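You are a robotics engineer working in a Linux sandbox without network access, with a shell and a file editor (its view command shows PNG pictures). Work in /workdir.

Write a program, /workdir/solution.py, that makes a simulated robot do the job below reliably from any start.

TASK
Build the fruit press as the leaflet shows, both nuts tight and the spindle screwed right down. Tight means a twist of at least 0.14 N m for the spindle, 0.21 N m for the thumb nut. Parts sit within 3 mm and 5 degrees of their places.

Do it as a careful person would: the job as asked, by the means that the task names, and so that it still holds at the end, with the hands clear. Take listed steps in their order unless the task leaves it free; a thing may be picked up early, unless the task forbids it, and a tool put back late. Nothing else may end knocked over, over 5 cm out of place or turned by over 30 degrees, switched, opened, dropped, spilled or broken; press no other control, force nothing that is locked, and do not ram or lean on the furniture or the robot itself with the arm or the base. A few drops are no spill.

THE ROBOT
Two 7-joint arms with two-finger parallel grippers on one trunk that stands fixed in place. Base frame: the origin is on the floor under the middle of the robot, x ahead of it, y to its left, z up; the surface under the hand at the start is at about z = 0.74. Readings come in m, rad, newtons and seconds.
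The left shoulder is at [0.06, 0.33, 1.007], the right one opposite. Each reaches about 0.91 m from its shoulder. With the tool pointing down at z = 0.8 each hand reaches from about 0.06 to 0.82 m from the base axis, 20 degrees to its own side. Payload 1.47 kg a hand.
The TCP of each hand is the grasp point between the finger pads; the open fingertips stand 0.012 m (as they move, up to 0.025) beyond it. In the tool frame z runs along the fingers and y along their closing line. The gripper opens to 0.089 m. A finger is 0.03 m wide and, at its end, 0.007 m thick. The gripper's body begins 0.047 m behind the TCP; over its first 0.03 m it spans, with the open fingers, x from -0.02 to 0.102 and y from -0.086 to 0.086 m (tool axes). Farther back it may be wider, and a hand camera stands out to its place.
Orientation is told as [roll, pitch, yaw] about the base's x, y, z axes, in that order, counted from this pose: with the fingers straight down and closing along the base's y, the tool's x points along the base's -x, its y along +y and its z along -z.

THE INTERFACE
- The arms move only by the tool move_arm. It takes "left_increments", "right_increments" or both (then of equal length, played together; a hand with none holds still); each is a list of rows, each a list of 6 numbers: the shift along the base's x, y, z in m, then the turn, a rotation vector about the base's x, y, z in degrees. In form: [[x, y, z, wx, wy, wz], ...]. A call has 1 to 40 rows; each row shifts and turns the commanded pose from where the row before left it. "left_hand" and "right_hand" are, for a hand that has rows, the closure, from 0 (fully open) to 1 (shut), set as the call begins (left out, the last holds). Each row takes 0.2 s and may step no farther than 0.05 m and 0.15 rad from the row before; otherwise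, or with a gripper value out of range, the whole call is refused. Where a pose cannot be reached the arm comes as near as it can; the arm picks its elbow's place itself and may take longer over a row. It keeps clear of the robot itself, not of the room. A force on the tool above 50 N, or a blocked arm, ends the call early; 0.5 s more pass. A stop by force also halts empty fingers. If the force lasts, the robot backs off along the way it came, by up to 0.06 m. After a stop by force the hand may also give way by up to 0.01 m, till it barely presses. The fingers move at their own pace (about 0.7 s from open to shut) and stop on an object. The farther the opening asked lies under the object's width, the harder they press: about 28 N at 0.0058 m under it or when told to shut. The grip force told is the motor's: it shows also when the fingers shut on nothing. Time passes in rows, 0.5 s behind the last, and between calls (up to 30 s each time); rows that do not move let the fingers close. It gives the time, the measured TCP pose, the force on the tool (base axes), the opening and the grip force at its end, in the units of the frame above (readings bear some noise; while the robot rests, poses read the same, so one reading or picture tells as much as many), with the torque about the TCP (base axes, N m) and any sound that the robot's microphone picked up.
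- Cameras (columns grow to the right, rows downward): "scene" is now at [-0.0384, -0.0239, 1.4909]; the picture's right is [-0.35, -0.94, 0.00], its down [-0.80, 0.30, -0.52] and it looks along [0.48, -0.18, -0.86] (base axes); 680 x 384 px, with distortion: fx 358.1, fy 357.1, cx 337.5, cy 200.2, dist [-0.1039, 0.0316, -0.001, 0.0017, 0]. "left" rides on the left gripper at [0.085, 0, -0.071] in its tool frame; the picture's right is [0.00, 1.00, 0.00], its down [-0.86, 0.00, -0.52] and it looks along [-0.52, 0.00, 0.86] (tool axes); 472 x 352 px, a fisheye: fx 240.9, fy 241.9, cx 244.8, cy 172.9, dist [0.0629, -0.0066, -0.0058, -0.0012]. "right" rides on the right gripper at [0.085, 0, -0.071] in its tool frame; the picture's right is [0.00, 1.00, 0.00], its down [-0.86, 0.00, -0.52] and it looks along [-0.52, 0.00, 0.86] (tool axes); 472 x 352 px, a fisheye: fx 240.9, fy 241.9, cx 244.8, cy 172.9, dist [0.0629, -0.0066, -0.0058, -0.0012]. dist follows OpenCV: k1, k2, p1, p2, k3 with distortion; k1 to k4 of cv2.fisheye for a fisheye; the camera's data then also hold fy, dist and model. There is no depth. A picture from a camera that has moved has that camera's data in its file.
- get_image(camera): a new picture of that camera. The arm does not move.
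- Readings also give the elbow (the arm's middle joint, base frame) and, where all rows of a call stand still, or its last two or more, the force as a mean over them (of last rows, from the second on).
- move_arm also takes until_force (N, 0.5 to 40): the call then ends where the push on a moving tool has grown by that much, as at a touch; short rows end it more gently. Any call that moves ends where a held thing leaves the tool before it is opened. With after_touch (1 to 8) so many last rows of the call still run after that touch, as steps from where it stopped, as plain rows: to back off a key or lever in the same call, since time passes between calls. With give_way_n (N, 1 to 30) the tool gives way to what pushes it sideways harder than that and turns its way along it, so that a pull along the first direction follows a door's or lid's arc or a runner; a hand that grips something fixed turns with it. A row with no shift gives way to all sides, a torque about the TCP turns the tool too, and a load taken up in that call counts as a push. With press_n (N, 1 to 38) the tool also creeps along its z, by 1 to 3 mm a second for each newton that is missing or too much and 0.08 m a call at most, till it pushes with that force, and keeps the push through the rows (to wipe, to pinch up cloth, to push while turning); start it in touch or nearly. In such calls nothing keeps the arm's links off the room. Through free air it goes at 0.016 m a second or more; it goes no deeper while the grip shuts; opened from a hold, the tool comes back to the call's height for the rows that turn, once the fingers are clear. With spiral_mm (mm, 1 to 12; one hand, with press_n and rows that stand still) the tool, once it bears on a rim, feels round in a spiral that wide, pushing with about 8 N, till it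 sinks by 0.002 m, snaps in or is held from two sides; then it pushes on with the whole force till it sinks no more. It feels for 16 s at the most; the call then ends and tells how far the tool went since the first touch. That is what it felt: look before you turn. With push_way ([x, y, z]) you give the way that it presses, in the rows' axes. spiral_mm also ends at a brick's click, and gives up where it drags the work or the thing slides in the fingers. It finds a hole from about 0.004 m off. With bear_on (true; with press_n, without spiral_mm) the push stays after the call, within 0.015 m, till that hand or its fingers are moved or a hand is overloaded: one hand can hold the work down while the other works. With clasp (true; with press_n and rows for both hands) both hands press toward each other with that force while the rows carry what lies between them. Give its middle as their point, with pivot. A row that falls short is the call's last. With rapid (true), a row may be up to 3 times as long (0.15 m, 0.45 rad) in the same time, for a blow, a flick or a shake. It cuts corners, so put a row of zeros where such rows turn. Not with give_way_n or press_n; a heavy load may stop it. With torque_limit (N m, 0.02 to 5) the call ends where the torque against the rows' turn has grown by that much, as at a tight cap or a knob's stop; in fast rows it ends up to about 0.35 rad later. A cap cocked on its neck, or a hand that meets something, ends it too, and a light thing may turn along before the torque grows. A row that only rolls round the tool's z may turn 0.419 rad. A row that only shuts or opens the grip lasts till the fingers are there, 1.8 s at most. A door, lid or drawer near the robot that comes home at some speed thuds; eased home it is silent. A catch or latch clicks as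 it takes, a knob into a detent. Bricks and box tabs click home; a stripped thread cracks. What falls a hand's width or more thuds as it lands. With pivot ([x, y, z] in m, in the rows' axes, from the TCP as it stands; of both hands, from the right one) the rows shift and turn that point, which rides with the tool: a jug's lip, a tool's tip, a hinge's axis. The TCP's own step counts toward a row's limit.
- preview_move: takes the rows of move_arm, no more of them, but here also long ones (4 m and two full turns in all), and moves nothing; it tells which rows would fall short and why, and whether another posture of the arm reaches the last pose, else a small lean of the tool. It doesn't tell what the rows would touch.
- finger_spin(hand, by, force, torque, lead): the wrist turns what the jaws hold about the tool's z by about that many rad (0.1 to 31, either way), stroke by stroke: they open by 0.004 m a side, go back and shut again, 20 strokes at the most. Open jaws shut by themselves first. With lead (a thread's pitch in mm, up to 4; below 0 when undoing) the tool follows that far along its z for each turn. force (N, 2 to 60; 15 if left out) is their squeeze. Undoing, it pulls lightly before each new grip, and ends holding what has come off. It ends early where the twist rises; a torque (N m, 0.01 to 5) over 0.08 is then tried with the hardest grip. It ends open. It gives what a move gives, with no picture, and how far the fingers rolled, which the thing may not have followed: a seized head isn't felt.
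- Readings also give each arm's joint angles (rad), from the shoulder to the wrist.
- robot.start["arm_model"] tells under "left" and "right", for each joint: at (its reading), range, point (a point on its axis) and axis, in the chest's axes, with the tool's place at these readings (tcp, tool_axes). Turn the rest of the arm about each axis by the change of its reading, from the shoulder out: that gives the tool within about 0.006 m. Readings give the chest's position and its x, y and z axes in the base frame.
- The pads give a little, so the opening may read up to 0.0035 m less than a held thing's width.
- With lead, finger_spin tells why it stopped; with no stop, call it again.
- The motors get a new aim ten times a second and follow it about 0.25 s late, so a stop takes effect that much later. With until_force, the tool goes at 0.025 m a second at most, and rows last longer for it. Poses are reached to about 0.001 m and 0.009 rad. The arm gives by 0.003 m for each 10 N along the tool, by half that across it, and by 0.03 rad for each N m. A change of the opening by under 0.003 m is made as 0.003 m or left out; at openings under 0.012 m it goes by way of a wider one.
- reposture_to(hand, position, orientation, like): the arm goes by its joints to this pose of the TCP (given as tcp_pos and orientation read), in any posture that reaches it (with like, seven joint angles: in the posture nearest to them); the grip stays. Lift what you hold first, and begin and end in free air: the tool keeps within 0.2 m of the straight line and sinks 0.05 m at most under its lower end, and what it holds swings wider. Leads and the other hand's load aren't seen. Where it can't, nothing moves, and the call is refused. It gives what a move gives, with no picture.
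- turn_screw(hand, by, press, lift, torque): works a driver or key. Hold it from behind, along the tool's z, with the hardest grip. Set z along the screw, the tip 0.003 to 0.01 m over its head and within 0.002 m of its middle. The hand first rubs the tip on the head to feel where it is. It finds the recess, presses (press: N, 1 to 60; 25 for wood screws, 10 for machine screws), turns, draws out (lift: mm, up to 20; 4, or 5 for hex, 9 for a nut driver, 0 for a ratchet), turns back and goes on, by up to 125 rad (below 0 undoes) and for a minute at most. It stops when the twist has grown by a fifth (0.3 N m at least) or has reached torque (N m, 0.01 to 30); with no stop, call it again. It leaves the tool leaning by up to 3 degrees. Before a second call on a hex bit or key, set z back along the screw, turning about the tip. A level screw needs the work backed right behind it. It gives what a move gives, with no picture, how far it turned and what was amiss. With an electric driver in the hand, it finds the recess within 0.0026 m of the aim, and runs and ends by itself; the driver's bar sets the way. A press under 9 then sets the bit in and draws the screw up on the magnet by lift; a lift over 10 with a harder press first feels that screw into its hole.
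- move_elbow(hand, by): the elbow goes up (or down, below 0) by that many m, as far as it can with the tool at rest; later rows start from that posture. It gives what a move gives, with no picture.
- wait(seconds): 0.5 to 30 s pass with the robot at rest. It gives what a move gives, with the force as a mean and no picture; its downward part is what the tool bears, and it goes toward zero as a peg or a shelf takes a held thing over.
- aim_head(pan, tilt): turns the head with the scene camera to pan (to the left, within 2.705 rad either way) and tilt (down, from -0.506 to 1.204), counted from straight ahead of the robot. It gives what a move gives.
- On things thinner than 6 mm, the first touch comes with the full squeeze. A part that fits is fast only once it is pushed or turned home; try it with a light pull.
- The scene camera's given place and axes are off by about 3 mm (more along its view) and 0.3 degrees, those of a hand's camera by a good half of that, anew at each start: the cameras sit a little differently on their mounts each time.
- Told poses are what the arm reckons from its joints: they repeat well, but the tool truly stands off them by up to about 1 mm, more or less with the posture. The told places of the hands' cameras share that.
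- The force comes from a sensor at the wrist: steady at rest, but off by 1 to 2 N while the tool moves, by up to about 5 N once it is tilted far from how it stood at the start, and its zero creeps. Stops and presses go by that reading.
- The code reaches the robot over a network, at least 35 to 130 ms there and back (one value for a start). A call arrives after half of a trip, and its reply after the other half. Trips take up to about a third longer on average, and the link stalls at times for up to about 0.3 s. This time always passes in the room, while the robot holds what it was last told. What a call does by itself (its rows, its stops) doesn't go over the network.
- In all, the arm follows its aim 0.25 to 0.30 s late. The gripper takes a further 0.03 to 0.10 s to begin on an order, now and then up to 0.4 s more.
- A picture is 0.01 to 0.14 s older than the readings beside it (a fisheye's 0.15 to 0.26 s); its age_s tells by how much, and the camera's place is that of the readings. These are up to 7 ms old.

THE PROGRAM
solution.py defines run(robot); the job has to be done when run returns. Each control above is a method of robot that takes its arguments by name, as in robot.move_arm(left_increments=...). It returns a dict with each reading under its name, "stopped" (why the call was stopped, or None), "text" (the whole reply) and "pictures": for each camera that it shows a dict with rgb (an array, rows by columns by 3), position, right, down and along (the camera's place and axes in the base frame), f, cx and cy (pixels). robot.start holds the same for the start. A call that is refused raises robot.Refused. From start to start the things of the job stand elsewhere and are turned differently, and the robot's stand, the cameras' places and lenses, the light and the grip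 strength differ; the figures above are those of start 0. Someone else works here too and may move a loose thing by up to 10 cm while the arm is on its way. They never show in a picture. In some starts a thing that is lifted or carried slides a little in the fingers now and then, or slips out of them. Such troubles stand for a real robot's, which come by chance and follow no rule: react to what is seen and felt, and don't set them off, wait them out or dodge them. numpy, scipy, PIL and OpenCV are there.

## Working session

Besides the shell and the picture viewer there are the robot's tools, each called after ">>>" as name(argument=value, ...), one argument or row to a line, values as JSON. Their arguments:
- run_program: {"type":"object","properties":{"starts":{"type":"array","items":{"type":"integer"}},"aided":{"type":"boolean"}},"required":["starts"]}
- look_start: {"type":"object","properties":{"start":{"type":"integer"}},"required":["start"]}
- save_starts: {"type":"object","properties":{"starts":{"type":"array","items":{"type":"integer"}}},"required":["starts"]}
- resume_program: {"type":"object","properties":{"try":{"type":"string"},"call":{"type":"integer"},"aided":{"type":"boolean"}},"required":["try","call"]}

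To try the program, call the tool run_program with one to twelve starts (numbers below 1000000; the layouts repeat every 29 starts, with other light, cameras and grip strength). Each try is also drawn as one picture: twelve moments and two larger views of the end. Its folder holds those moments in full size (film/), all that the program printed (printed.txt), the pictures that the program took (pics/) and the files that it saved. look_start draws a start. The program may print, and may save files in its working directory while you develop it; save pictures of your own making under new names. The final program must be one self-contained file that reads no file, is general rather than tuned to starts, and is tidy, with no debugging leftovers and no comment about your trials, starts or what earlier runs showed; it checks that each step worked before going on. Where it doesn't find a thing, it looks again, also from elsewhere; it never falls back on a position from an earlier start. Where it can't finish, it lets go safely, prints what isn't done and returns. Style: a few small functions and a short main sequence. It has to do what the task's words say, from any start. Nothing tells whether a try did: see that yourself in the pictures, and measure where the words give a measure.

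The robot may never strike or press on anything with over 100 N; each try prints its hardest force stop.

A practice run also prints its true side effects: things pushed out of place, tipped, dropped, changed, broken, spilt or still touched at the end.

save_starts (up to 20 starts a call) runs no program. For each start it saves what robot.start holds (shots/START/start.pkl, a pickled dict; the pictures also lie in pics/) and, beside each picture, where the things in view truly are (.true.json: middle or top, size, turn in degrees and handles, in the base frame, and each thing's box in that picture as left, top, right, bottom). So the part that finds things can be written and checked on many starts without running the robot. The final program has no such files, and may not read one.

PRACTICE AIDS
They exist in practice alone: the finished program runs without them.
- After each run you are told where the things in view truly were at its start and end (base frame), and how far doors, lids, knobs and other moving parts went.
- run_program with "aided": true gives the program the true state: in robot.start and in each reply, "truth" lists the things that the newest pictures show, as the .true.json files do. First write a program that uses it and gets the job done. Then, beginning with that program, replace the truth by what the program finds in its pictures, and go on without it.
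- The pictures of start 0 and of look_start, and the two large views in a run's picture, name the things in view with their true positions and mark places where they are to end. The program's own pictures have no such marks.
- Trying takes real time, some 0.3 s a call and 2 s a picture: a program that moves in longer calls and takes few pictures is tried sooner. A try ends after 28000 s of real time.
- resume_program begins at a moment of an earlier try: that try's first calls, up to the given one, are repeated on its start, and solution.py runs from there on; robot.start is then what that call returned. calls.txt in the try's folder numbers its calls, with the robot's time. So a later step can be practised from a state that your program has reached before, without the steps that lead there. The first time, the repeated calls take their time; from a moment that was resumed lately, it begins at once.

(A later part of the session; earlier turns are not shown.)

```bash
cd /workdir; cat src/parts.py src/look.py src/main.py src/hand.py
```

```text
# ---------------------------------------------------------------- the kit

TABLE_Z = 0.74
BASE = Shape(*both(lambda s: Solid((100, 40), (0, 7), (0, s * 94, 0))),
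             *both(lambda s: Solid((40, 24), (7, 32), (0, s * 100, 0))),
             Solid((30, 22), (28, 37), (-101, 0, 0), seen=False),
             Solid(176, (30, 46)), Solid(168, (34, 47), hole=True),
             Solid(136, (34, 50)), Solid(90, (34, 50), hole=True),
             *[Solid((12.6, 22.6), (34, 50), around(55, a), (0, 0, a), hole=True) for a in range(0, 360, 30)],
             *both(lambda s: Solid(14, (32, 184), (0, s * 100, 0))),
             *both(lambda s: Solid(7, (184, 214), (0, s * 100, 0))))
PLATE = Shape(Solid(87.5, (0, 14.5)), Solid(24, (14, 42)))
BLOCK = Shape(Solid(44, (0, 131)), Solid(25, (-1, 29), hole=True, seen=False))
SOCKET = Shape(Solid(25, (-0.5, 0)))
STAVE_SIZES = ((22, 12), (3, 107)), ((19, 9), (0, 110))
STAVE = Shape(*[Solid(*sizes) for sizes in STAVE_SIZES])
LUGS = both(lambda s: Solid((20, 14), (2, 18), (s * 74, 0, 0)))
BLACK_HOOP = Shape(*LUGS, Solid(134, (0, 18)), Solid(126, (0, 18), hole=True), Solid(126, (-30, 50), hole=True, seen=False))
RED_HOOP = Shape(*LUGS, Solid(132, (0, 21)), Solid(126, (0, 18), hole=True), Solid(100, (17, 21), hole=True),
                 Solid(100, (-30, 50), hole=True, seen=False))
BAR = Shape(Solid((232, 32), (0, 16)), Solid(14.5, (0, 16), hole=True),
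            *both(lambda s: Solid(8.4, (0, 16), (s * 100, 0, 0), hole=True)))
NUT = Shape(Solid(18, (0, 6), seen=False), Solid(18, (0, 0.1)), Solid(28, (6, 18)), Solid(8, (0, 18), hole=True))
BOSS = Shape(Solid(18, (-0.5, 0)))
SPINDLE = Shape(Solid(13.2, (0, 48)), Solid(24.3, (47.5, 66)), Solid(20.5, (47.5, 68)),
                Solid(13.6, (-45, 45), (0, 0, 57.5), (0, 90, 0)))
HOLDER = Shape(Solid((70, 60), (0, 30)), Solid(15, (4, 30), hole=True))
POCKETS = [frame((x * MM, y * MM, 6 * MM)) for x in range(-85, 86, 34) for y in (-36, 36)]
RACK = Shape(Solid((223, 118), (0, 17)), *[Solid((23, 13), (0, 11), p[:3, 3] / MM, hole=True) for p in POCKETS])
LEAFLET = Shape(Solid((60, 450), (0, 370), (26, 0, -15), (0, 30, 0)))


def flipped(shape):
    """The turn that stands a shape on its head."""
    return frame((0, 0, shape.low[2] + shape.high[2]), (180, 0, 0))


def resting(shape, tilt, roll=0, z=0):
    """A shape rolled about its z and tipped over, its middle over the origin and its lowest point at z mm."""
    pose = frame(turn=(tilt, 0, 0)) @ frame(-shape.middle, (0, 0, roll))
    return shifted(pose, z=z * MM - apply(pose, shape.points)[:, 2].min())


FALLEN_BLOCK = [resting(BLOCK, tilt) for tilt in (90, 75)]
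FALLEN_NUT = [resting(NUT, tilt) for tilt in (180, 90)]
FALLEN_STAVE = [resting(STAVE, tilt, roll, z) for tilt, z in ((90, 0), (90, 18), (90, 50), (77, 0), (66, 0)) for roll in (0, 90)]
FALLEN_STAVE += [resting(STAVE, tilt, 0, z) for tilt, z in ((0, 6), (0, 18), (0, 34), (13, 6), (13, 42), (50, 15))]
LYING_SPINDLE = [frame((0, 0, 12.5 * MM), (-84, 0, 0)) @ frame((0, 0, -58 * MM), (0, 0, roll)) for roll in (-6, 6)]

# Bounds of redness, blueness and brightness, counted from the table's.
RED = (0.3, 3), (-0.6, 1), (-3, 1)
HANDLE = (0.22, 3), (-0.8, 0.2), (-3, 1)
BLACK = (-1, -0.08), (0.08, 2), (-3, -0.2)
STEEL = (-1, -0.08), (0.12, 2), (-0.3, 3)
PAPER = (-1, -0.08), (0.12, 2), (0.2, 3)
BRASS = (-0.05, 0.3), (-3, -0.3), (-1, 3)
DARK_WOOD = (0.06, 0.3), (-0.45, -0.06), (-1, 0.4)
PALE_WOOD = (0, 0.25), (-0.45, -0.06), (-0.3, 1)
BRIGHT_WOOD = (-0.05, 0.08), (-0.35, -0.04), (0.12, 1)


# ---------------------------------------------------------------- looking about

STATIONS = (0.36, 45), (0.60, 42), (0.56, 8), (0.56, -26), (0.34, -38), (0.30, 2)


def rise(bench, hand, load=None, height=0.0):
    """The poses that take a hand straight up, above everything and to a height."""
    foot = hand.pose
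    heights = np.linspace(0, max(bench.sky(foot, load)[2, 3], height) - foot[2, 3], 5)[1:]
    return [shifted(foot, z=z) for z in heights if z > MM]


def travel(bench, hand, pose, load=None, opening=None):
    """Up, across above everything, and gently down to a pose."""
    if hand is not bench.busy:
        park(bench)
    height = max(bench.sky(end, load)[2, 3] for end in (hand.pose, pose))
    if not load and (hand is not bench.busy or hand.contorted()):
        height += 0.05
        hand.move(*rise(bench, hand, height=height))
        hand.reposture(hand.within_reach(shifted(pose, z=height - pose[2, 3])))
    bench.busy = hand
    above, (sky, *down) = hand.within_reach(shifted(pose, z=height - pose[2, 3])), bench.descent(hand, pose, load)
    hand.move(*rise(bench, hand, load, height), above, sky, pace=1 if load else 1.5, opening=opening)
    if down and hand.creep(*down, force=8) > 5 * MM:
        raise Trouble("something is in the way")


def park(bench):
    hand = bench.busy
    with contextlib.suppress(Trouble):
        hand.move(*rise(bench, hand, height=bench.sky(hand.pose)[2, 3] + 0.05))
    hand.reposture(aimed((0.24, hand.sign * 0.63, 1.1), hand.sign * 60))


def look_at(bench, hand, target, turn=0, lean=-18, close=False):
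    """A view of a point from above everything or from close by, turned and leaning as far as the arm allows."""
    for low, share in itertools.product((close, False), (1, 0.7, 0.4, 0)):
        tool = aimed((0, 0, 0), bearing_of(target - hand.shoulder) + share * turn, share * lean)
        sight, camera = apply(tool, (-0.31, 0, 0.95)), apply(tool, (0.085, 0, -0.071))
        height = target[2] + 0.09 if low else bench.sky(tool)[2, 3] + 0.01
        pose = hand.within_reach(frame(target - camera + sight * (height + camera[2] - target[2]) / sight[2]) @ tool)
        if strain(hand, pose) < np.inf and all(bench.room(hand, step, FULL_OPENING) > 15 * MM for step in bench.descent(hand, pose)):
            with contextlib.suppress(Trouble):
                travel(bench, hand, pose, opening=FULL_OPENING)
            break
    return hand.look()


def look_around(bench, hand, target, close=False):
    return [look_at(bench, hand, target, turn, lean, close) for turn, lean in ((0, -25), (-80, 0), (80, 0))]


def sweep(bench, turn=0):
    hand, views = bench.right, []
    for radius, heading in STATIONS:
        pose = aimed(hand.shoulder * (1, 1, 0) + around(radius, heading, 1.07), heading + turn, -18)
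        travel(bench, hand, pose, opening=FULL_OPENING)
        views.append(hand.look())
    return views


def calibrate(bench, hand):
    """Learn how the hand's camera truly sits, and where the base stands as this arm reckons it."""
    base = bench.base
    views = [look_at(bench, hand, apply(base.pose, (0, 0, 0.05)), turn, lean)
             for turn, lean in ((0, -18), (-85, -10), (-85, -35), (0, 10), (85, -35), (85, -10))]
    pose = shifted(base.pose, z=TABLE_Z - base.pose[2, 3])
    for _ in range(2):
        mount, guess = views[0].mount, pose
        values, match = adjust(views, BASE, lambda view, v: (nudged(guess, v, guess), view.told @ nudged(mount, v[6:], np.eye(4))),
                               (5, 5, 0.7, 0, 0, 2, 2, 2, 3, 0.3, 0.3, 0.3), bench.bodies(base), np.zeros(12), (6, 4, 3, 2, 1.5, 1.5))
        pose, hand.mount = nudged(guess, values, guess), nudged(mount, values[6:], np.eye(4))
        for view in views:
            view.mount = hand.mount
    log("calibrated", hand.side, match, hand.mount[:3, 3] / MM, turn_of(hand.mount), pose[:3, 3], turn_of(pose))
    hand.base = pose


def refit(bench, thing, views, pose, spread):
    """Fit a resting thing from a guess of its pose, with a spread along and about the robot's axes."""
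    shape, others = bench.looks(thing)
    pose, match = fit(views, shape, pose, others, spread, inverse(pose) @ frame((pose @ thing.middle)[:3, 3]), reaches=(6, 4, 3, 2, 1.5, 1.5))
    sunk = max(TABLE_Z - apply(pose, shape.points)[:, 2].min(), min(-gap(shape, pose, others), 2.5 * MM), 0) if spread[2] else 0
    return shifted(pose, z=sunk), match


def sightings(bench, thing, views, near=None):
    """Where a thing seems to be, near a point or anywhere, as (score, pose) pairs, the likeliest first."""
    (shape, others), found = bench.looks(thing), []
    area = bench.area if near is None else np.clip(near[:2] + np.c_[[-1, 1]] * (0.12 + 1.7 * shape.radius), *bench.area)
    kin = [body for body in others if body[0] is shape]
    masked = kin if shape is STAVE else [body for body in others if body[0] is not HOLDER]
    for rest in thing.rests:
        round_, extent = thing.period < 90 and abs(rest[2, 2]) > 0.999, np.abs(apply(rest, shape.points)[:, :2]).max()
        yaws = [0] if round_ else np.arange(0, thing.period if rest is UPRIGHT else 360, np.degrees(5 * MM / extent))
        spread = (3, 3, 0, 0, 0, 3 * (not round_)) if rest is UPRIGHT or round_ else (3, 3, 4, 5, 5, 5) if shape is STAVE else (3, 3, 2, 3, 3, 3)
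        for score, guess in search(views, shape, thing.colour, rest, yaws, *area, masked, count=2):
            pose, match = refit(bench, thing, views, guess, spread)
            table_edge = shape is BAR and rest is not UPRIGHT and pose[0, 3] < bench.area[0, 0] + 0.06
            unlikely = table_edge or gap(shape, pose, kin) < -3.5 * MM or shape is NUT and score < 0.65
            found.append((min(score, 1) + match - unlikely - 0.2 * (rest[2, 2] < -0.9), pose, score, match))
    found.sort(key=lambda sighting: -sighting[0])
    log("found", thing.name, *(f"{s:.2f}+{m:.2f} {(p @ thing.middle)[:3, 3] * 1000} t{180 - tilt_of(p):.0f}" for _, p, s, m in found[:2]))
    return [sighting[:2] for sighting in found]


def survey(bench):
    views = sweep(bench)
    bench.leaflet.pose = leaflet_foot(views, (0.45, -0.92), (1.3, 0.5))
    bench.base.pose = sightings(bench, bench.base, views)[0][1]
    calibrate(bench, bench.right)
    bench.base.pose = bench.right.base
    for view in views:
        view.mount = bench.right.mount
    for thing in bench.things[2:]:
        if thing not in bench.staves:
            bench.put(thing, sightings(bench, thing, views)[0][1])
    save(bench, "survey")


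def block_pose(bench, pose):
    """The block's pose, or that with its ends swapped: whichever lays its socket where the pictures show one."""
    hand, poses, views = bench.right, (pose, pose @ flipped(BLOCK)), []
    for end in poses:
        turn = wrapped(bearing_of(-end[:3, 2]) - bearing_of(end[:3, 3] - hand.shoulder))
        views += [look_at(bench, hand, end[:3, 3], turn * (tilt_of(end) > 45), 20)] if tilt_of(end) < 135 else []
    matches = [fit(views, SOCKET, end, [(BLOCK, end), *bench.bodies(bench.block)], (1.5, 1.5, 2, 0, 0, 0))[1] for end in poses]
    log("socket", *matches)
    return poses[np.argmax([match or 0.4 for match in matches])]


def nut_pose(bench, nut, pose, views):
    """How a nut rests where it was seen: its silhouette tells if and how it lies, its boss if it stands on its head."""
    middle = apply(pose, NUT.middle)[:2]
    grid = table_grid(middle - 0.024, middle + 0.024, 0.5 * MM)
    brass = top_view(views, [view.clear(bench.bodies(nut)) for view in views], grid + (0, 0, 13 * MM), BRASS)[0] > 0.6
    if not brass.any():
        return pose

    def overlap(guess):
        inside = NUT.distance(apply(inverse(guess), grid + (0, 0, 9 * MM))) < 0.5 * MM
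        return (inside & brass).sum() / (inside | brass).sum()

    spot = frame(grid[brass].mean(0))
    lying = max((spot @ yawed(yaw) @ shifted(FALLEN_NUT[1], y=MM) for yaw in range(0, 360, 5)), key=overlap)
    boss = fit(views, BOSS, spot @ FALLEN_NUT[0], bench.bodies(nut), (0.5, 0.5, 0.5, 0, 0, 0), reaches=(2, 1.5))[1]
    log("nut", overlap(lying), overlap(lying @ flipped(NUT)), overlap(spot), bearing_of(lying[:3, 2]), boss)
    return lying if overlap(lying) > overlap(spot) else spot @ FALLEN_NUT[0] if boss > 0.3 else spot


def locate(bench, thing, near):
    """Find a thing, first near a point and then anywhere on the table."""

    def hints():
        yield near
        for turn in (0, 70):
            yield from ((pose @ thing.middle)[:3, 3] for _, pose in sightings(bench, thing, sweep(bench, turn))[:3])

    hand, enough = bench.right, 1.35 if thing.shape in (STAVE, BAR) else 1
    for hint in hints():
        views = [look_at(bench, hand, hint)]
        score, pose = sightings(bench, thing, views, hint)[0]
        if bench.mishaps or score < 1.3 or tilt_of(pose) < 179.9 or np.linalg.norm((pose[:3, 3] - hint)[:2]) > 0.03:
            hint = (pose @ thing.middle)[:3, 3] if score > enough else hint
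            views += look_around(bench, hand, hint, close=thing.shape is NUT and score > enough)
            score, pose = sightings(bench, thing, views, hint)[0]
        if score > enough:
            if len(views) > 1 and thing.shape in (BLOCK, NUT):
                pose = block_pose(bench, pose) if thing is bench.block else nut_pose(bench, thing, pose, views)
            return bench.put(thing, pose)
    raise Trouble(f"the {thing.name} is nowhere to be seen")


def run(robot):
    bench = Bench(robot)
    steps = {
        "finding the parts": lambda: survey(bench),
        "plate": lambda: mount(bench, bench.plate, on_base(bench, 34, 16)),
        "block": lambda: mount(bench, bench.block, on_base(bench, 48, 28)),
        "staves": lambda: mount_staves(bench),
        "black hoop": lambda: mount(bench, bench.black_hoop, on_base(bench, 50, 94)),
        "setting the staves upright": lambda: straighten(bench),
        "red hoop": lambda: mount(bench, bench.red_hoop, on_base(bench, 126, 18)),
        "crossbar": lambda: mount(bench, bench.bar, on_base(bench, 184, 30, yaws=[90])),
        "first thumb nut": lambda: mount_nut(bench, bench.nuts[0], -1),
        "second thumb nut": lambda: mount_nut(bench, bench.nuts[1], 1),
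        "spindle": lambda: mount_spindle(bench),
    }
    for number, (name, step) in enumerate(steps.items()):
        try:
            step()
        except Trouble as trouble:
            print(f"Stopped at the step '{name}': {trouble}. Not done: {', '.join(list(steps)[number:])}.")
            break
    park(bench)


# ---------------------------------------------------------------- the hands

FULL_OPENING = 88.8 * MM
FULL_STRETCH = 0.637
DOWN = frame(turn=(0, 180, 0))
STILL = [0.0] * 6


def aimed(at, bearing=0.0, lean=0.0):
    """A tool pose, fingers down, its camera side toward a bearing and leaning to that side."""
    return frame(at, (0, 0, bearing + 180)) @ frame(turn=(0, -lean, 0)) @ DOWN


def backed(pose, distance):
    return pose @ frame((0, 0, -distance))


def tilt_of(pose):
    return np.degrees(np.arccos(np.clip(-pose[2, 2], -1, 1)))


def finger_reach(opening):
    """How far the fingertips stand beyond the TCP."""
    return np.sqrt(0.055 ** 2 - (opening / 2 - 0.009) ** 2) - 0.030


@functools.cache
def gripper(opening):
    """The shape of the gripper in the tool frame."""
    half, tip = opening / MM / 2, finger_reach(opening) / MM
    solids = [Solid((40, 110), (-65, -46)), Solid((56, 124), (-95, -65)), Solid((74, 110), (-150, -95)),
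              Solid(84, (-250, -150)), Solid((30, 36), (-135, -80), (-45, 0, 0)),
              Solid((27, 32), (-34, 0), (85, 0, -70), (0, -31, 0)), Solid((50, 14), (-125, -95), (55, 0, 0))]
    for width, thickness, start, end in ((30, 7, 40, 0), (18, 14.5, 36, 6), (28, 19, 48, 36),
                                         (22, 27, 55, 48), (22, 43, 62, 55), (22, 56 - half / 3, 85, 62)):
        solids += both(lambda s: Solid((width, thickness), (tip - start, tip - end), (0, s * (half + thickness / 2), 0)))
    return Shape(*solids)


class Hand:
    """One arm with its gripper and camera. `latest` holds the robot's newest readings."""

    def __init__(self, robot, side, latest):
        self.robot, self.side, self.latest = robot, side, latest
        self.sign = 1 if side == "left" else -1
        self.shoulder = np.array([0.06, self.sign * 0.33, 1.007])
        self.mount = self.base = self.held = None

    def call(self, control, **arguments):
        try:
            reply = getattr(self.robot, control)(**arguments)
        except self.robot.Refused as refusal:
            raise Trouble(f"{control} was refused: {refusal}") from refusal
        self.latest.update(reply)
        return reply

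    def read(self, name):
        return np.array(self.latest[f"{self.side}_{name}"])

    @property
    def pose(self):
        turn = Rotation.from_euler("xyz", self.read("orientation")).as_rotvec(degrees=True)
        return frame(self.read("tcp_pos"), turn) @ DOWN

    def wrist(self, pose):
        """For a tool pose: how far the arm stretches, and how far its last joint turns."""
        way = (0, 0, -0.247) - apply(inverse(pose), self.shoulder)
        return np.hypot(way[2], np.hypot(way[0], way[1]) - 0.076), bearing_of(way)

    def forearm(self, pose):
        """For a tool pose: points along the forearm from the wrist on, with the elbow up."""
        stretch, twist = self.wrist(pose)
        wrist = apply(pose, around(-0.076, twist, -0.247))
        elbow = (wrist + self.shoulder) / 2 + (0, 0, np.sqrt(max(0, 0.325 ** 2 - stretch ** 2 / 4)))
        return np.linspace(wrist, elbow, 8)[:5]

    def contorted(self):
        joints = self.read("joint angles")
        return abs(joints[2]) > 0.7 or abs(joints[6]) > 2.7

    def within_reach(self, pose):
        """The pose, drawn toward the shoulder as far as the arm's length demands."""
        inward = (self.shoulder - apply(pose, (0, 0, -0.247))) * (1, 1, 0)
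        for _ in range(4):
            pose = frame(inward / np.linalg.norm(inward) * max(0, self.wrist(pose)[0] - FULL_STRETCH)) @ pose
        return pose

    def split(self, pose):
        """A pose as radius and heading from the shoulder, height, swing from the vertical and twist."""
        axis, way = np.cross((0, 0, -1), pose[:3, 2]), pose[:3, 3] - self.shoulder
        swing = axis / (np.linalg.norm(axis) + 1e-12) * tilt_of(pose)
        natural = bearing_of(apply(pose, (0, 0, -0.247)) - self.shoulder) + self.wrist(pose)[1]
        twist = natural + wrapped(bearing_of((frame(turn=-swing) @ pose)[:3, 0]) - natural)
        return np.r_[np.hypot(*way[:2]), bearing_of(way), pose[2, 3], swing, twist]

    def rows(self, poses, step, turn):
        """The increments that lead from where the tool is through the poses, in arcs about the shoulder."""
        path = [self.pose]
        for pose in poses:
            start, end = self.split(path[-1]), self.split(pose)
            change = np.abs(end - start)
            length = np.linalg.norm(change[:3] * (1, np.radians(max(start[0], end[0])), 1))
            count = int(max(length / step, (np.linalg.norm(change[3:6]) + change[6]) / turn)) + 1
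            for state in np.linspace(start, end, count + 1)[1:]:
                at = self.shoulder * (1, 1, 0) + around(*state[:3])
                path.append(self.within_reach(frame(at, state[3:6]) @ aimed((0, 0, 0), state[6])))
        rows = [np.r_[(b - a)[:3, 3], turn_of(b @ inverse(a))] for a, b in zip(path, path[1:])]
        parts = [int(np.linalg.norm(row[:3]) / (1.03 * step + MM / 4)) + 1 for row in rows]
        return [(row / count).tolist() for row, count in zip(rows, parts) for _ in range(count)]

    def play(self, rows, opening=None, **options):
        """Run rows. Returns why they were stopped, if they were."""
        if opening is not None:
            options[f"{self.side}_hand"] = float(np.clip(1 - opening / FULL_OPENING, 0, 1))
        for first in range(0, len(rows), 40):
            reply = self.call("move_arm", **{f"{self.side}_increments": rows[first:first + 40]}, **options)
            if any("out of reach" in key for key in reply):
                raise Trouble(f"the {self.side} arm fell short")
            if "left the tool" in (reply["stopped"] or ""):
                raise Trouble("it has slipped out of the fingers")
            if reply["stopped"]:
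                return reply["stopped"]
        return None

    def move(self, *poses, pace=1.0, opening=None):
        """Move through free air and come to rest."""
        stopped = self.play(self.rows(poses, 0.048 * pace, 8.4 * pace) + [STILL], opening, rapid=pace > 1)
        if stopped:
            raise Trouble(stopped)

    def line_up(self, pose, points):
        """Move to a pose so closely that points, which ride with the tool there, are in their places."""
        for _ in range(4):
            self.move(pose)
            if np.abs(apply(self.pose @ inverse(pose), points) - points)[..., :2].max() < 0.3 * MM:
                return

    def creep(self, *poses, force, step=5 * MM):
        """Move slowly till a touch. Returns how far short of the last pose that was."""
        self.play(self.rows(poses, step, 2), until_force=force)
        return apart(self.pose, poses[-1])

    def feel_in(self):
        """Press down and feel round in a spiral for the hole."""
        self.play([STILL] * 2, press_n=9, spiral_mm=3.5, push_way=[0, 0, -1])

    def grip(self, opening):
        self.play([STILL], opening)
        return float(self.read("grip_width"))

    def reposture(self, pose):
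        """Go to a pose with the elbow up and the wrist mid-range."""
        heading, twist = np.radians(self.split(pose)[[1, 6]])
        with contextlib.suppress(Trouble):
            self.call("reposture_to", hand=self.side, position=pose[:3, 3].tolist(),
                      orientation=Rotation.from_matrix((pose @ DOWN)[:3, :3]).as_euler("xyz").tolist(),
                      like=[-self.sign * heading, 0, 0, 1.8, 0, 1.0, self.sign * (twist - heading)])

    def look(self):
        picture = self.call("get_image", camera=self.side)["pictures"][self.side]
        mount = np.eye(4) if self.mount is None else self.mount
        return View(picture, mount, [(gripper(round(max(0, self.read("grip_width") - 1.5 * MM), 3)), self.pose)])
```

```bash
cd /workdir; cat src/geometry.py src/vision.py src/search.py dev/hooks.py dev/tail.py dev/final.py
```

```text
import contextlib
import copy
import dataclasses
import functools
import itertools

import cv2
import numpy as np
from scipy.spatial import KDTree
from scipy.spatial.transform import Rotation

MM = 0.001


class Trouble(Exception):
    """A step did not go as it should."""


# ---------------------------------------------------------------- frames and shapes

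def frame(at=(0, 0, 0), turn=(0, 0, 0)):
    """A pose as a 4x4 matrix, from a place and a rotation vector in degrees."""
    pose = np.eye(4)
    pose[:3, :3] = Rotation.from_rotvec(turn, degrees=True).as_matrix()
    pose[:3, 3] = at
    return pose


def yawed(degrees):
    return frame(turn=(0, 0, degrees))


def shifted(pose, x=0.0, y=0.0, z=0.0):
    return frame((x, y, z)) @ pose


def inverse(pose):
    return np.linalg.inv(pose)


def apply(pose, points):
    return np.asarray(points) @ pose[:3, :3].T + pose[:3, 3]


def turn_of(pose):
    return Rotation.from_matrix(pose[:3, :3]).as_rotvec(degrees=True)


def around(radius, degrees, z=0):
    return radius * np.cos(np.radians(degrees)), radius * np.sin(np.radians(degrees)), z


def bearing_of(vector):
    return np.degrees(np.arctan2(vector[1], vector[0]))


def wrapped(degrees):
    return (degrees + 180) % 360 - 180


def apart(one, other):
    return np.linalg.norm(one[:3, 3] - other[:3, 3])


def both(make):
    return [make(-1), make(1)]


class Solid:
    """A box or a rod, or a hole of that form, within a part. Sizes and places are in mm."""

    def __init__(self, size, heights, at=(0, 0, 0), turn=(0, 0, 0), hole=False, seen=True):
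        self.round, self.hole, self.seen = np.isscalar(size), hole, seen
        self.half = np.r_[np.broadcast_to(size, 2), heights[1] - heights[0]] * MM / 2
        self.pose = frame(np.multiply(at, MM), turn) @ frame((0, 0, np.mean(heights) * MM))
        self.back = inverse(self.pose)

    def distance(self, points):
        over = np.abs(self.back[:3, :3] @ points.T + self.back[:3, 3:])
        over = [np.hypot(*over[:2]), over[2]] if self.round else over
        over = over - self.half[int(self.round):, None]
        return np.sqrt((np.maximum(over, 0) ** 2).sum(0)) + np.minimum(over.max(0), 0)

    def edges(self, eye, step):
        """Points along the edges and the outline seen from the eye, and their directions."""
        points, ways, lines = [], [], []
        if self.round:
            radius, height = self.half[1:]
            angle = np.linspace(0, 2 * np.pi, max(12, round(6.3 * radius / step)), endpoint=False)
            for z in (-height, height):
                points.append(np.c_[radius * np.cos(angle), radius * np.sin(angle), 0 * angle + z])
                ways.append(np.c_[-np.sin(angle), np.cos(angle), 0 * angle])
            x, y, _ = apply(self.back, eye)
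            spread = np.degrees(np.arccos(radius / max(radius, np.hypot(x, y))))
            if not self.hole:
                lines = both(lambda s: (around(radius, bearing_of((x, y)) + s * spread), 2))
        else:
            for axis, a, b in itertools.product(range(3), (-1, 1), (-1, 1)):
                lines.append((np.roll([0, a, b], axis) * self.half, axis))
        for middle, axis in lines:
            count = max(1, round(2 * self.half[axis] / step))
            along = (2 * np.arange(count) + 1 - count) / (count + 0.5) * self.half[axis]
            points.append(middle + np.outer(along, np.eye(3)[axis]))
            ways.append(np.tile(np.eye(3)[axis], (count, 1)))
        return apply(self.pose, np.vstack(points)), np.vstack(ways) @ self.pose[:3, :3].T


class Shape:
    """Solids and holes, taken in their order. `points` lie along all of its edges."""

    def __init__(self, *solids):
        self.solids = solids
        points = np.vstack([solid.edges(eye, 4 * MM)[0] for solid in solids for eye in np.diag((9, 9, 0))[:1 + solid.round]])
        self.low, self.high = points.min(0), points.max(0)
        self.middle = (self.low + self.high) / 2
        self.radius = np.linalg.norm(points - self.middle, axis=1).max()
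        self.points = points[np.abs(self.distance(points)) < 0.2 * MM]

    def distance(self, points, horizon=0.02):
        """The signed distance of points from the shape, up to a horizon."""
        near = np.all((points > self.low - horizon) & (points < self.high + horizon), -1)
        result, close = np.full(near.shape, float(horizon)), points[near]
        gaps = result[near]
        for solid in self.solids if len(close) else ():
            own = solid.distance(close)
            gaps = np.maximum(gaps, -own) if solid.hole else np.minimum(gaps, own)
        result[near] = gaps
        return result

    def edges(self, eye, step):
        points, ways = map(np.vstack, zip(*(solid.edges(eye, step) for solid in self.solids if solid.seen)))
        real = np.abs(self.distance(points)) < 0.2 * MM
        return points[real], ways[real]


def hidden(eye, points, bodies):
    """Which points lie behind one of the bodies, given as (shape, pose) pairs."""
    length = np.linalg.norm(eye - points, axis=1, keepdims=True)
    steps = np.c_[np.arange(1, 30, 2) * MM + 0 * length, 0.032 + np.linspace(0, 1, 70) * (length - 0.07)]
    rays = points[:, None] + (steps / length)[..., None] * (eye - points)[:, None]
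    behind = np.zeros(len(points), bool)
    for shape, pose in bodies:
        behind[~behind] = shape.distance(apply(inverse(pose), rays[~behind]), 0).min(1) < -0.2 * MM
    return behind


def gap(shape, pose, bodies):
    """The least distance between a shape and the bodies, below 0 where they overlap."""
    least, places = 0.02, inverse(pose) @ np.reshape([place for _, place in bodies], (-1, 4, 4))
    middles = np.reshape([apply(place, other.middle) for (other, _), place in zip(bodies, places)], (-1, 3))
    for (other, _), place, distance in zip(bodies, places, shape.distance(middles, 0.4)):
        if distance < other.radius + least:
            horizon = max(least, 0)
            least = min(least, other.distance(apply(inverse(place), shape.points), horizon).min(),
                        shape.distance(apply(place, other.points), horizon).min())
    return least


# ---------------------------------------------------------------- pictures

def table_grid(low, high, step):
    xs, ys = np.meshgrid(np.arange(low[0], high[0], step), np.arange(low[1], high[1], step), indexing="ij")
    return np.stack([xs, ys, 0 * xs + TABLE_Z], -1)


class View:
    """A picture with its camera. `blockers` are the (shape, pose) pairs that ride in front of it."""

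    def __init__(self, picture, mount, blockers):
        self.lens, self.mount, self.blockers, self.tool = picture, mount, blockers, blockers[0][1]
        self.told = frame(picture["position"])
        axes = np.array([picture[name] for name in ("right", "down", "along")]).T
        self.told[:3, :3] = Rotation.from_matrix(axes).as_matrix()
        self.image = cv2.GaussianBlur(picture["rgb"].astype(np.float32), (0, 0), 0.6)
        self.images = [self.image]
        red, green, blue = np.moveaxis(np.log(self.image + 6), -1, 0)
        self.tones = np.stack([red - green, blue - green, green], -1)
        pixels = self.project(table_grid((0.25, -0.75), (0.85, 0.4), 0.01))
        self.tones -= np.median(self.sample(pixels, self.tones)[self.sample(pixels, self.clear()) > 0.5], 0)

    @property
    def pose(self):
        return self.told @ self.mount

    def project(self, points, camera=None):
        x, y, z = np.moveaxis(apply(inverse(self.pose if camera is None else camera), points), -1, 0)
        radius = np.hypot(x, y) + 1e-9
        angle = np.minimum(np.arctan2(radius, z), 1.3)
        scale = angle * np.polyval([*self.lens["dist"][::-1], 1], angle ** 2) / radius
        return np.stack([self.lens["cx"] + self.lens["f"] * x * scale, self.lens["cy"] + self.lens["fy"] * y * scale], -1)

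    def inside(self, pixels, margin=6):
        return np.all((pixels > margin) & (pixels < np.subtract(self.image.shape[1::-1], margin)), -1)

    def sample(self, pixels, image):
        return cv2.remap(image, pixels.astype(np.float32), None, cv2.INTER_LINEAR, borderMode=cv2.BORDER_CONSTANT)

    def clear(self, others=()):
        """A mask of the pixels that show neither the hand nor one of the other bodies."""
        mask = np.pad(np.ones(np.subtract(self.image.shape[:2], 8), np.float32), 4)
        for shape, pose in [*self.blockers, *others]:
            for solid in [solid for solid in shape.solids if solid.distance(apply(inverse(pose), [self.pose[:3, 3]])) > 0.03]:
                pixels = self.project(apply(pose, solid.edges(np.ones(3), 5 * MM)[0]))
                if not solid.hole and self.inside(pixels).any():
                    cv2.fillConvexPoly(mask, cv2.convexHull(np.int32(pixels[self.inside(pixels, -40)] + 0.5)), 0)
        return cv2.erode(mask, np.ones((3, 3)))

    def outline(self, shape, pose, others, step):
        """The edge points of a shape that this picture should show, in the shape's own frame."""
        eye = self.pose[:3, 3]
        points, ways = shape.edges(apply(inverse(pose), eye), step)
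        keep = self.inside(self.project(apply(pose, points)))
        keep[keep] = ~hidden(eye, apply(pose, points[keep]), [(shape, pose), *self.blockers, *others])
        return points[keep], ways[keep]

    def nearest_edges(self, pixels, normals, reach):
        """For each pixel, how far along its normal an edge lies in all images, and how clear it is."""
        offsets = np.arange(-reach - 1, reach + 1.1, 0.5)
        line = pixels[:, None] + offsets[:, None] * normals[:, None]
        along = normals[:, None, ::-1] * (1, -1)
        profile = np.mean([[self.sample(line + side * along, image) for image in self.images] for side in (-1.2, 0, 1.2)], 0)
        slopes = np.linalg.norm(profile[:, :, 2:] - profile[:, :, :-2], axis=-1) / (profile.mean((2, 3))[..., None] + 30)
        slope = 1 / np.mean(1 / (slopes + 1e-4), 0)
        before, here, after = slope[:, :-2], slope[:, 1:-1], slope[:, 2:]
        peaks = np.where((here >= before) & (here > after), here, 0)
        best = np.argmax(np.sqrt(peaks) * np.exp(-(offsets[2:-2] / reach) ** 2), axis=1)
        before, here, after, peak = (a[np.arange(len(best)), best] for a in (before, here, after, peaks))
        between = np.clip(0.25 * (before - after) / np.minimum(before - 2 * here + after, -1e-6), -0.25, 0.25)
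        return offsets[2:-2][best] + between, np.clip((peak - 0.02) / 0.06, 0, 1)


def adjust(views, shape, model, spread, others, start, reaches):
    """Find the values for which model(view, values), a pose and a camera, lays a shape's edges on
    those in the pictures. Returns them and how well the edges that fix them show, from 0 to 1."""
    values, step = np.array(start, float), np.linalg.norm(shape.high - shape.low) / 70
    outlines = [(view, *view.outline(shape, model(view, values)[0], others, step)) for view in views]
    outlines = [outline for outline in outlines if len(outline[1]) > 5]
    if not outlines:
        return values, 0.0

    def pixels_of(view, points, change=0):
        pose, camera = model(view, values + change)
        return view.project(apply(pose, points), camera)

    for reach in reaches:
        rows = []
        for view, points, ways in outlines:
            pixels = pixels_of(view, points)
            normals = (pixels_of(view, points + ways * step) - pixels)[:, ::-1] * (1, -1)
            spacing = np.linalg.norm(normals, axis=1, keepdims=True) + 1e-9
            normals /= spacing
            slopes = [((pixels_of(view, points, change / 100) - pixels) * normals).sum(1) * 100 for change in np.diag(spread)]
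            rows.append(np.column_stack([*view.nearest_edges(pixels, normals, reach), np.minimum(spacing, 2), *slopes]))
        gaps, clarity, share, slopes = np.split(np.vstack(rows), [1, 2, 3], axis=1)
        change, so_far, prior = np.zeros((len(spread), 1)), (values / np.maximum(spread, 1e-9))[:, None], np.eye(len(spread))
        for _ in range(6):
            weighted = slopes * share * clarity / (1 + ((gaps - slopes @ change) / (0.3 * reach)) ** 2)
            change = np.linalg.solve(weighted.T @ slopes + prior, weighted.T @ gaps - so_far)
        values = values + change[:, 0] * spread
    leverage = (share * slopes @ np.linalg.inv(slopes.T @ (share * slopes) + prior) * slopes).sum(1, keepdims=True)
    return values, float(np.average(clarity * np.exp(-(gaps - slopes @ change) ** 2), weights=leverage + 1e-12))


def nudged(pose, values, pivot):
    """A pose shifted (mm) and turned (degrees) in the axes of a pivot."""
    return pivot @ frame(values[:3] * MM, values[3:6]) @ inverse(pivot) @ pose


def fit(views, shape, pose, others, spread, pivot=np.eye(4), starts=((0,) * 6,), reaches=(4, 3, 2, 1.5, 1.5)):
    """The pose near the given one that matches the pictures best, and how well it does. `spread` tells how
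    far it may be off along and about the axes of the pivot, a frame within the shape."""
    pivot = pose @ pivot
    tries = [adjust(views, shape, lambda view, v: (nudged(pose, v, pivot), view.pose), spread, others, start, reaches)
             for start in starts]
    values, match = max(tries, key=lambda found: found[1] + 0.06 * (found is tries[0]))
    return nudged(pose, values, pivot), match


def top_view(views, masks, grid, colour):
    """Likeness to a colour and the edges' doubled direction on a level grid, over all views."""
    (low, high), likeness, edges, total = np.reshape(colour, (-1, 1, 1, 3, 2)).transpose(4, 0, 1, 2, 3), 0, 0, 0.02
    for view, mask in zip(views, masks):
        pixels, way = view.project(grid), view.pose[:3, 3] - grid
        weight = view.sample(pixels, mask) * (0.1 * way[..., 2] / np.linalg.norm(way, axis=-1) ** 3) ** 1.5
        tones = view.sample(pixels, view.tones)
        down, across = np.gradient(tones * (1.5, 1.5, 1), axis=(0, 1))
        square = ((down + 1j * across) ** 2).sum(-1)
        likeness += weight * np.clip(np.minimum(tones - low, high - tones) / (0.06, 0.08, 0.2) + 0.5, 0, 1).prod(-1).max(0)
        edges += weight * square / (np.abs(square) + 0.05 ** 2)
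        total += weight
    return likeness / total, edges / total


def stencils(shape, rest, step):
    """For each level of a shape seen from above: its height, where its colour and its edges lie."""
    sky = np.array([0, 0, 99.0])
    points, ways = shape.edges(apply(inverse(rest), sky), step / 2)
    points, ways = apply(rest, points), ways @ rest[:3, :3].T
    lifted = apply(inverse(rest), points[:, None] + np.outer(np.arange(3, 40, 3) * MM, (0, 0, 1)))
    top = (np.abs(ways[:, 2]) < 0.7) & (shape.distance(lifted)[:, 0] > 0.15 * MM) & (shape.distance(lifted).min(1) > 0)
    points, ways = points[top], ways[top]
    span = int(np.hypot(*points[:, :2].T).max() / step) + 6
    patch = table_grid((-span * step,) * 2, ((span + 0.5) * step,) * 2, step) * (1, 1, 0)
    levels, found = np.round(points[:, 2] / (7 * MM)), []
    for level in [level for level in set(levels) if np.mean(levels == level) > 0.05]:
        here, height = levels == level, points[levels == level, 2].mean()
        below, above = (shape.distance(apply(inverse(rest), patch + (0, 0, height + z))) for z in (-MM, 12 * MM))
        edges = np.zeros(below.shape, complex)
        np.add.at(edges, tuple((points[here, :2] / step + span).round().astype(int).T), -(ways[here] @ (1, -1j, 0)) ** 2)
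        inner, outer = (below < 0) & (above > 0), (below > 3 * MM) & (below < 9 * MM)
        found.append((height, here.mean() * (inner / max(1, inner.sum()) - outer / outer.sum()), edges / len(points)))
    return found


def search(views, shape, colour, rest, yaws, low, high, others=(), count=3, step=2 * MM):
    """The poses on the table where a shape's colour and edges show best, with their scores."""
    grid, masks = table_grid(low, high, step), [view.clear(others) for view in views]
    scores = np.zeros((len(yaws), *grid.shape[:2]), np.float32)
    for height, paint, rim in stencils(shape, rest, step):
        likeness, edges = top_view(views, masks, grid + (0, 0, height), colour)
        for score, yaw in zip(scores, yaws):
            turn = cv2.getRotationMatrix2D((len(rim) // 2,) * 2, float(yaw), 1)
            turned = rim * np.exp(-2j * np.radians(yaw))
            for layer, kernel in ((likeness, paint / 2), (edges.real, turned.real), (edges.imag, -turned.imag)):
                kernel = cv2.warpAffine(np.float32(kernel), turn, kernel.shape)
                score += cv2.filter2D(np.float32(layer), -1, kernel, borderType=cv2.BORDER_CONSTANT)
    best, turn, found = scores.max(0), scores.argmax(0), []
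    for _ in range(count):
        at = np.unravel_index(best.argmax(), best.shape)
        found.append((float(best[at]), frame(grid[at], (0, 0, yaws[turn[at]])) @ rest))
        best[np.linalg.norm(grid - grid[at], axis=-1) < 0.02] = -1
    return found


def leaflet_foot(views, low, high, step=4 * MM):
    """The middle of the edge that the leaflet stands on, facing away from the robot."""
    grid = table_grid(low, high, step)
    paper = top_view(views, [view.clear() for view in views], grid, PAPER)[0] > 0.5
    blobs = cv2.findContours(np.uint8(paper), cv2.RETR_EXTERNAL, cv2.CHAIN_APPROX_NONE)[0]
    corners = cv2.approxPolyDP(cv2.convexHull(max(blobs, key=cv2.contourArea)), 3, True)[:, 0]
    corners = grid[corners[:, 1], corners[:, 0]]
    sides = [(a, b) for a, b in zip(corners, np.roll(corners, 1, 0)) if abs(a[1] - b[1]) > 0.15]
    a, b = sorted(min(sides, key=lambda side: side[0][0] + side[1][0]), key=lambda corner: corner[1])
    return frame((a + b) / 2, (0, 0, bearing_of(b - a) - 90))


import pickle, sys, time, traceback, os
np.set_printoptions(precision=2, suppress=True, linewidth=200)
DEV = dict(n=0, views=0, clock=0, fits=[])
def print(*a, flush=False):
    with open('log.txt', 'a') as f: f.write(' '.join(map(str, a)) + '\n')
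def log(*a):
    def f(x):
        if isinstance(x, (float, np.floating)): return '%.2f' % x
        if isinstance(x, np.ndarray) and x.size == 3 and 0.5 < abs(x[2]) < 1.3 and 0.1 < x[0] < 1.2 and abs(x[2]-0.9)<0.3 and abs(x[1])<1 and a[0] in ('found','calibrated'): return str((x*1000).round(1))
        return str(x)
    print('%4d %5.0fs' % (DEV['n'], DEV['clock']), *map(f, a), flush=True)
def desc(p):
    g=p.grip.pose; tip=apply(g,(0,0,finger_reach(p.grip.width)))*1000
    lean=np.degrees(np.arcsin(-g[2,0]))
    return '%s x%.0f z%.0f lean%.0f c%.1f tw%.0f/%.0f st%.2f'%(p.hand.side[0],tip[0],tip[2]-15*abs(g[2,0]),lean,p.grip.cost,p.hand.wrist(p.pick)[1],p.hand.wrist(p.goal@g)[1],p.hand.wrist(p.pick)[0])
_call = Hand.call
def call(self, control, **k):
    DEV['n'] += 1
    r = _call(self, control, **k)
    DEV['clock'] = r.get('clock', DEV['clock'])
    with open('trace.txt', 'a') as f:
        s = self.side
        kk = {a: (len(b) if a.endswith('increments') else b) for a, b in k.items() if a not in ('like',)}
        f.write(f"{DEV['n']} {DEV['clock']:.1f} {control} {kk} -> {r.get(s+'_tcp_pos')} O{r.get(s+'_orientation')} F{r.get(s+'_contact_force')} M{r.get(s+'_moment')} w{r.get(s+'_grip_width')} q{r.get(s+'_joint angles')} {r.get('stopped') or ''} {[(a,b) for a,b in r.items() if not a.startswith(('left_','right_','chest','head','clock','text','pictures','stopped','truth'))]}\n")
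    return r
Hand.call = call
_look = Hand.look
def look(self):
    v = _look(self); v.n = DEV['n']; v.tool = self.pose
    os.makedirs('v', exist_ok=True)
    pickle.dump(dict(pic=v.lens, mount=v.mount, tool=self.pose, width=float(self.read('grip_width')), truth=self.latest.get('truth')), open(f'v/{v.n}.pkl', 'wb'))
    return v
Hand.look = look
SHAPES = {id(v): k for k, v in list(globals().items()) if isinstance(v, Shape)}
_fit = fit
def fit(views, shape, pose, others=(), *a, **k):
    out = _fit(views, shape, pose, others, *a, **k)
    with open('fits.pkl', 'ab') as f:
        pickle.dump(dict(views=[v.n for v in views], mount=views[0].mount, nimg=len(views[0].images), shape=SHAPES.get(id(shape),'RACK'), guess=pose, pose=out[0], match=out[1], a=a, k=k,
                         others=[(SHAPES.get(id(s)), p) for s, p in others if id(s) in SHAPES]), f)
    return out
def save(bench, tag, **extra):
    pickle.dump(dict(poses=[t.pose for t in bench.things], mounts=[h.mount for h in bench.hands], busy=bench.busy.side, n=DEV['n'], **extra), open(f'state_{tag}.pkl', 'wb'))
    log('SAVED', tag)
def restore(bench, path):
    s = pickle.load(open('/workdir/runs/' + path, 'rb'))
    for t, p in zip(bench.things, s['poses']): t.pose = p
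    for h, m in zip(bench.hands, s['mounts']): h.mount = m
    bench.busy = getattr(bench, s['busy']); DEV['n'] = s['n']
    return s
def extras(r): return [l for l in r['text'].split('\n') if not l.startswith(('left_','chest','head','clock','right_el','right_joint a','right_tcp','right_ori','right_mean','right_grip','right_cont','right joints'))]


def true_gap(hand, thing, pose, here):
    mid = (hand.pose @ inverse(here) @ pose @ thing.middle)[:3, 3]
    t = [t for t in hand.latest.get('truth') or [] if thing.name.split()[-1] in t['name']]
    if not t: return ''
    t = min(t, key=lambda t: np.linalg.norm(t['centre'] - mid))
    return 'TRUE %s tilt %s/%.1f' % (pose[:3, :3].T @ (t['centre'] - mid) * 1000, t.get('tilt'), 180 - tilt_of(pose))


_run = run
def run(robot):
    try: _run(robot)
    except BaseException as e:
        print(traceback.format_exc()); sys.stdout.write('CRASH %r\n' % e)
import ast, os, re
if os.path.exists('/workdir/solution.py'): os.remove('/workdir/solution.py')
names = 'geometry parts vision search hand plan look steps main'.split()
text = ''.join(open(f'/workdir/src/{n}.py').read() for n in names)
text = ''.join(l for l in text.splitlines(True) if not re.match(r'\s*(log|save)\(', l))
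for a, b in [('short = hand.creep(shifted(tool, z=-0.02), force=3)', 'hand.creep(shifted(tool, z=-0.02), force=3)'),
             ('values, match = adjust(views, BASE', 'values, _ = adjust(views, BASE'),
             ('thing.pose, match = fit(look_around', 'thing.pose, _ = fit(look_around'),
             ('seen, match = fit(views, shape, stand', 'seen, _ = fit(views, shape, stand'),
             (', pose, score, match))', ', pose))'),
             ('    found.sort(key=lambda sighting: -sighting[0])\n    return [sighting[:2] for sighting in found]', '    return sorted(found, key=lambda sighting: -sighting[0])')]:
    assert text.count(a) == 1, a
    text = text.replace(a, b)
tree = ast.parse(text)
for f in ast.walk(tree):
    if isinstance(f, ast.FunctionDef):
        ns = [n for n in ast.walk(f) if isinstance(n, ast.Name)]
        unused = ({n.id for n in ns if isinstance(n.ctx, ast.Store)} | {a.arg for a in f.args.args}) - {n.id for n in ns if isinstance(n.ctx, ast.Load)} - {'_', 'self'}
        if unused: print('unused in', f.name, unused)
        if len(re.findall(r'\b%s\b' % f.name, text)) < 2 and not f.name.startswith('__'): print('never called', f.name)
for n in tree.body:
    if isinstance(n, ast.Assign) and len(re.findall(r'\b%s\b' % n.targets[0].id, text)) < 2: print('unused', n.targets[0].id)
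open('/workdir/solution.py', 'w').write(text)
print(text.count('\n'), 'lines; longest', max(map(len, text.splitlines())))
```

```bash
cd /workdir; grep -c "def run" solution.py; tail -32 solution.py | head -5; grep -n "mount(bench, bench.block" solution.py; cd dev; python e9.py 043 2>&1 | tail -20
```

```text
2
    pickle.dump(dict(poses=[t.pose for t in bench.things], mounts=[h.mount for h in bench.hands], busy=bench.busy.side, n=DEV['n'], **extra), open(f'state_{tag}.pkl', 'wb'))
    log('SAVED', tag)
def restore(bench, path):
    s = pickle.load(open('/workdir/runs/' + path, 'rb'))
    for t, p in zip(bench.things, s['poses']): t.pose = p
1579:    mount(bench, bench.block, on_base(bench, 48, 28))
136 spindle [-1.   0.2 -0.4] 0.74 bar [0.2 0.2 1. ] 0.56 nut [-0.  -0.2  0.5] 0.74 nut [-0.5 -0.2  0.4] 0.70 spins 13
137 spindle [ 0.1 -0.1 -0.6] 0.71 bar [ 0.5  0.5 -1.1] 0.51 nut [-0.   0.3  0.2] 0.71 nut [-0.5  0.  -0.3] 0.71 spins 14
138 spindle [-0.5  1.5 -0.4] 0.74 bar [-0.1 -0.4  1.2] 0.42 nut [0.5 0.9 1. ] 0.70 nut [-0.2 -1.2  0.7] 0.45 spins 12
139 spindle [-0. -0.  0.] 0.00 bar [0.9 1.  1.1] 0.63 nut [ 0.6 -0.1 -0.1] 0.85 nut [-0.2  0.6  0.2] 0.69 spins 13
140 spindle [-1.4  0.3  0.5] 0.54 bar [ 0.  -0.2  1.6] 0.49 nut [0.7 0.2 1.3] 0.70 nut [-0.2 -0.6  1. ] 0.71 spins 12
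141 spindle [0.  0.2 2.3] 0.33 bar [-0.6 -0.9  1.8] 0.26 nut [0.1 0.5 0.3] 0.30 nut [-1.   0.1 -0.7] 0.16 spins 0
142 spindle [-1.   1.3 -0.4] 0.79 bar [-0.6  0.4 -0.3] 0.55 nut [ 0.1  0.2 -0.2] 0.73 nut [ 0.1 -0.5  0.3] 0.47 spins 12
143 spindle [-0.5 -0.2 -0.4] 0.73 bar [ 0.5 -0.   1.5] 0.54 nut [-0.2  0.8  1.6] 0.76 nut [ 0.2 -0.7  1.3] 0.54 spins 14
144 spindle [-1.2  0.2 -0.7] 0.78 bar [-0.4 -0.6  0. ] 0.51 nut [ 0.2 -0.2 -0.1] 0.68 nut [ 0.1 -0.5  0.4] 0.65 spins 13
145 spindle [-0.6 -1.1 -1. ] 0.76 bar [-0.1  0.4 -0.5] 0.54 nut [0.1 0.1 0. ] 0.74 nut [-0.2 -0.4  0.3] 0.70 spins 15
146 spindle [-1.   1.6 -1.1] 0.75 bar [0.6 0.8 0.5] 0.56 nut [ 0.2 -0.2 -0. ] 0.75 nut [-0.4  0.7 -0.2] 0.67 spins 13
147 spindle [-0.4  0.9 -0.2] 0.70 bar [ 0.4  0.2 -0.3] 0.56 nut [ 0.5 -0.5 -0.5] 0.70 nut [ 0.3  0.2 -0.1] 0.71 spins 12
```

>>> run_program(
  starts=[141],
  aided=true,
)

```text
start 141: the program ran to its end; ended at 190 s after 95 calls; force stops 0; side effects: none; picture: runs/044_start141/film.png
truly, at the start (base frame, m): stave middle [0.472, 0.124, 0.801], turned -73.0 degrees; stave middle [0.551, 0.113, 0.801], turned -73.0 degrees; stave middle [0.502, 0.027, 0.801], turned -73.0 degrees; stave middle [0.571, 0.048, 0.801], turned -73.0 degrees; stave middle [0.531, 0.178, 0.801], turned -73.0 degrees; stave middle [0.492, 0.059, 0.801], turned -73.0 degrees; stave middle [0.581, 0.015, 0.801], turned -73.0 degrees; stave middle [0.512, -0.006, 0.801], turned -73.0 degrees; stave middle [0.541, 0.145, 0.801], turned -73.0 degrees; stave middle [0.462, 0.157, 0.801], turned -73.0 degrees; stave middle [0.561, 0.08, 0.801], turned -73.0 degrees; stave middle [0.482, 0.092, 0.801], turned -73.0 degrees; black hoop middle [0.326, 0.166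, 0.749], turned -77.0 degrees; red top hoop middle [0.461, -0.357, 0.75], turned 42.0 degrees; pressing plate middle [0.434, -0.623, 0.761], turned -165.0 degrees; pressing block middle [0.626, -0.557, 0.806], turned -52.0 degrees
truly, at the end (base frame, m): stave middle [0.472, 0.124, 0.801], turned -73.0 degrees; stave middle [0.551, 0.113, 0.801], turned -73.0 degrees; stave middle [0.502, 0.027, 0.801], turned -73.0 degrees; stave middle [0.571, 0.048, 0.801], turned -73.0 degrees; stave middle [0.531, 0.178, 0.801], turned -73.0 degrees; stave middle [0.492, 0.059, 0.801], turned -73.0 degrees; stave middle [0.581, 0.015, 0.801], turned -73.0 degrees; stave middle [0.512, -0.006, 0.801], turned -73.0 degrees; stave middle [0.541, 0.145, 0.801], turned -73.0 degrees; stave middle [0.462, 0.157, 0.801], turned -73.0 degrees; stave middle [0.561, 0.08, 0.801], turned -73.0 degrees; stave middle [0.482, 0.092, 0.801], turned -73.0 degrees; black hoop middle [0.326, 0.166, 0.749], turned -77.0 degrees; red top hoop middle [0.461, -0.357, 0.75], turned 42.0 degrees; pressing plate middle [0.415, -0.17, 0.795], turned -85.0 degrees; pressing block middle [0.415, -0.17, 0.854], turned -5.0 degrees
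```

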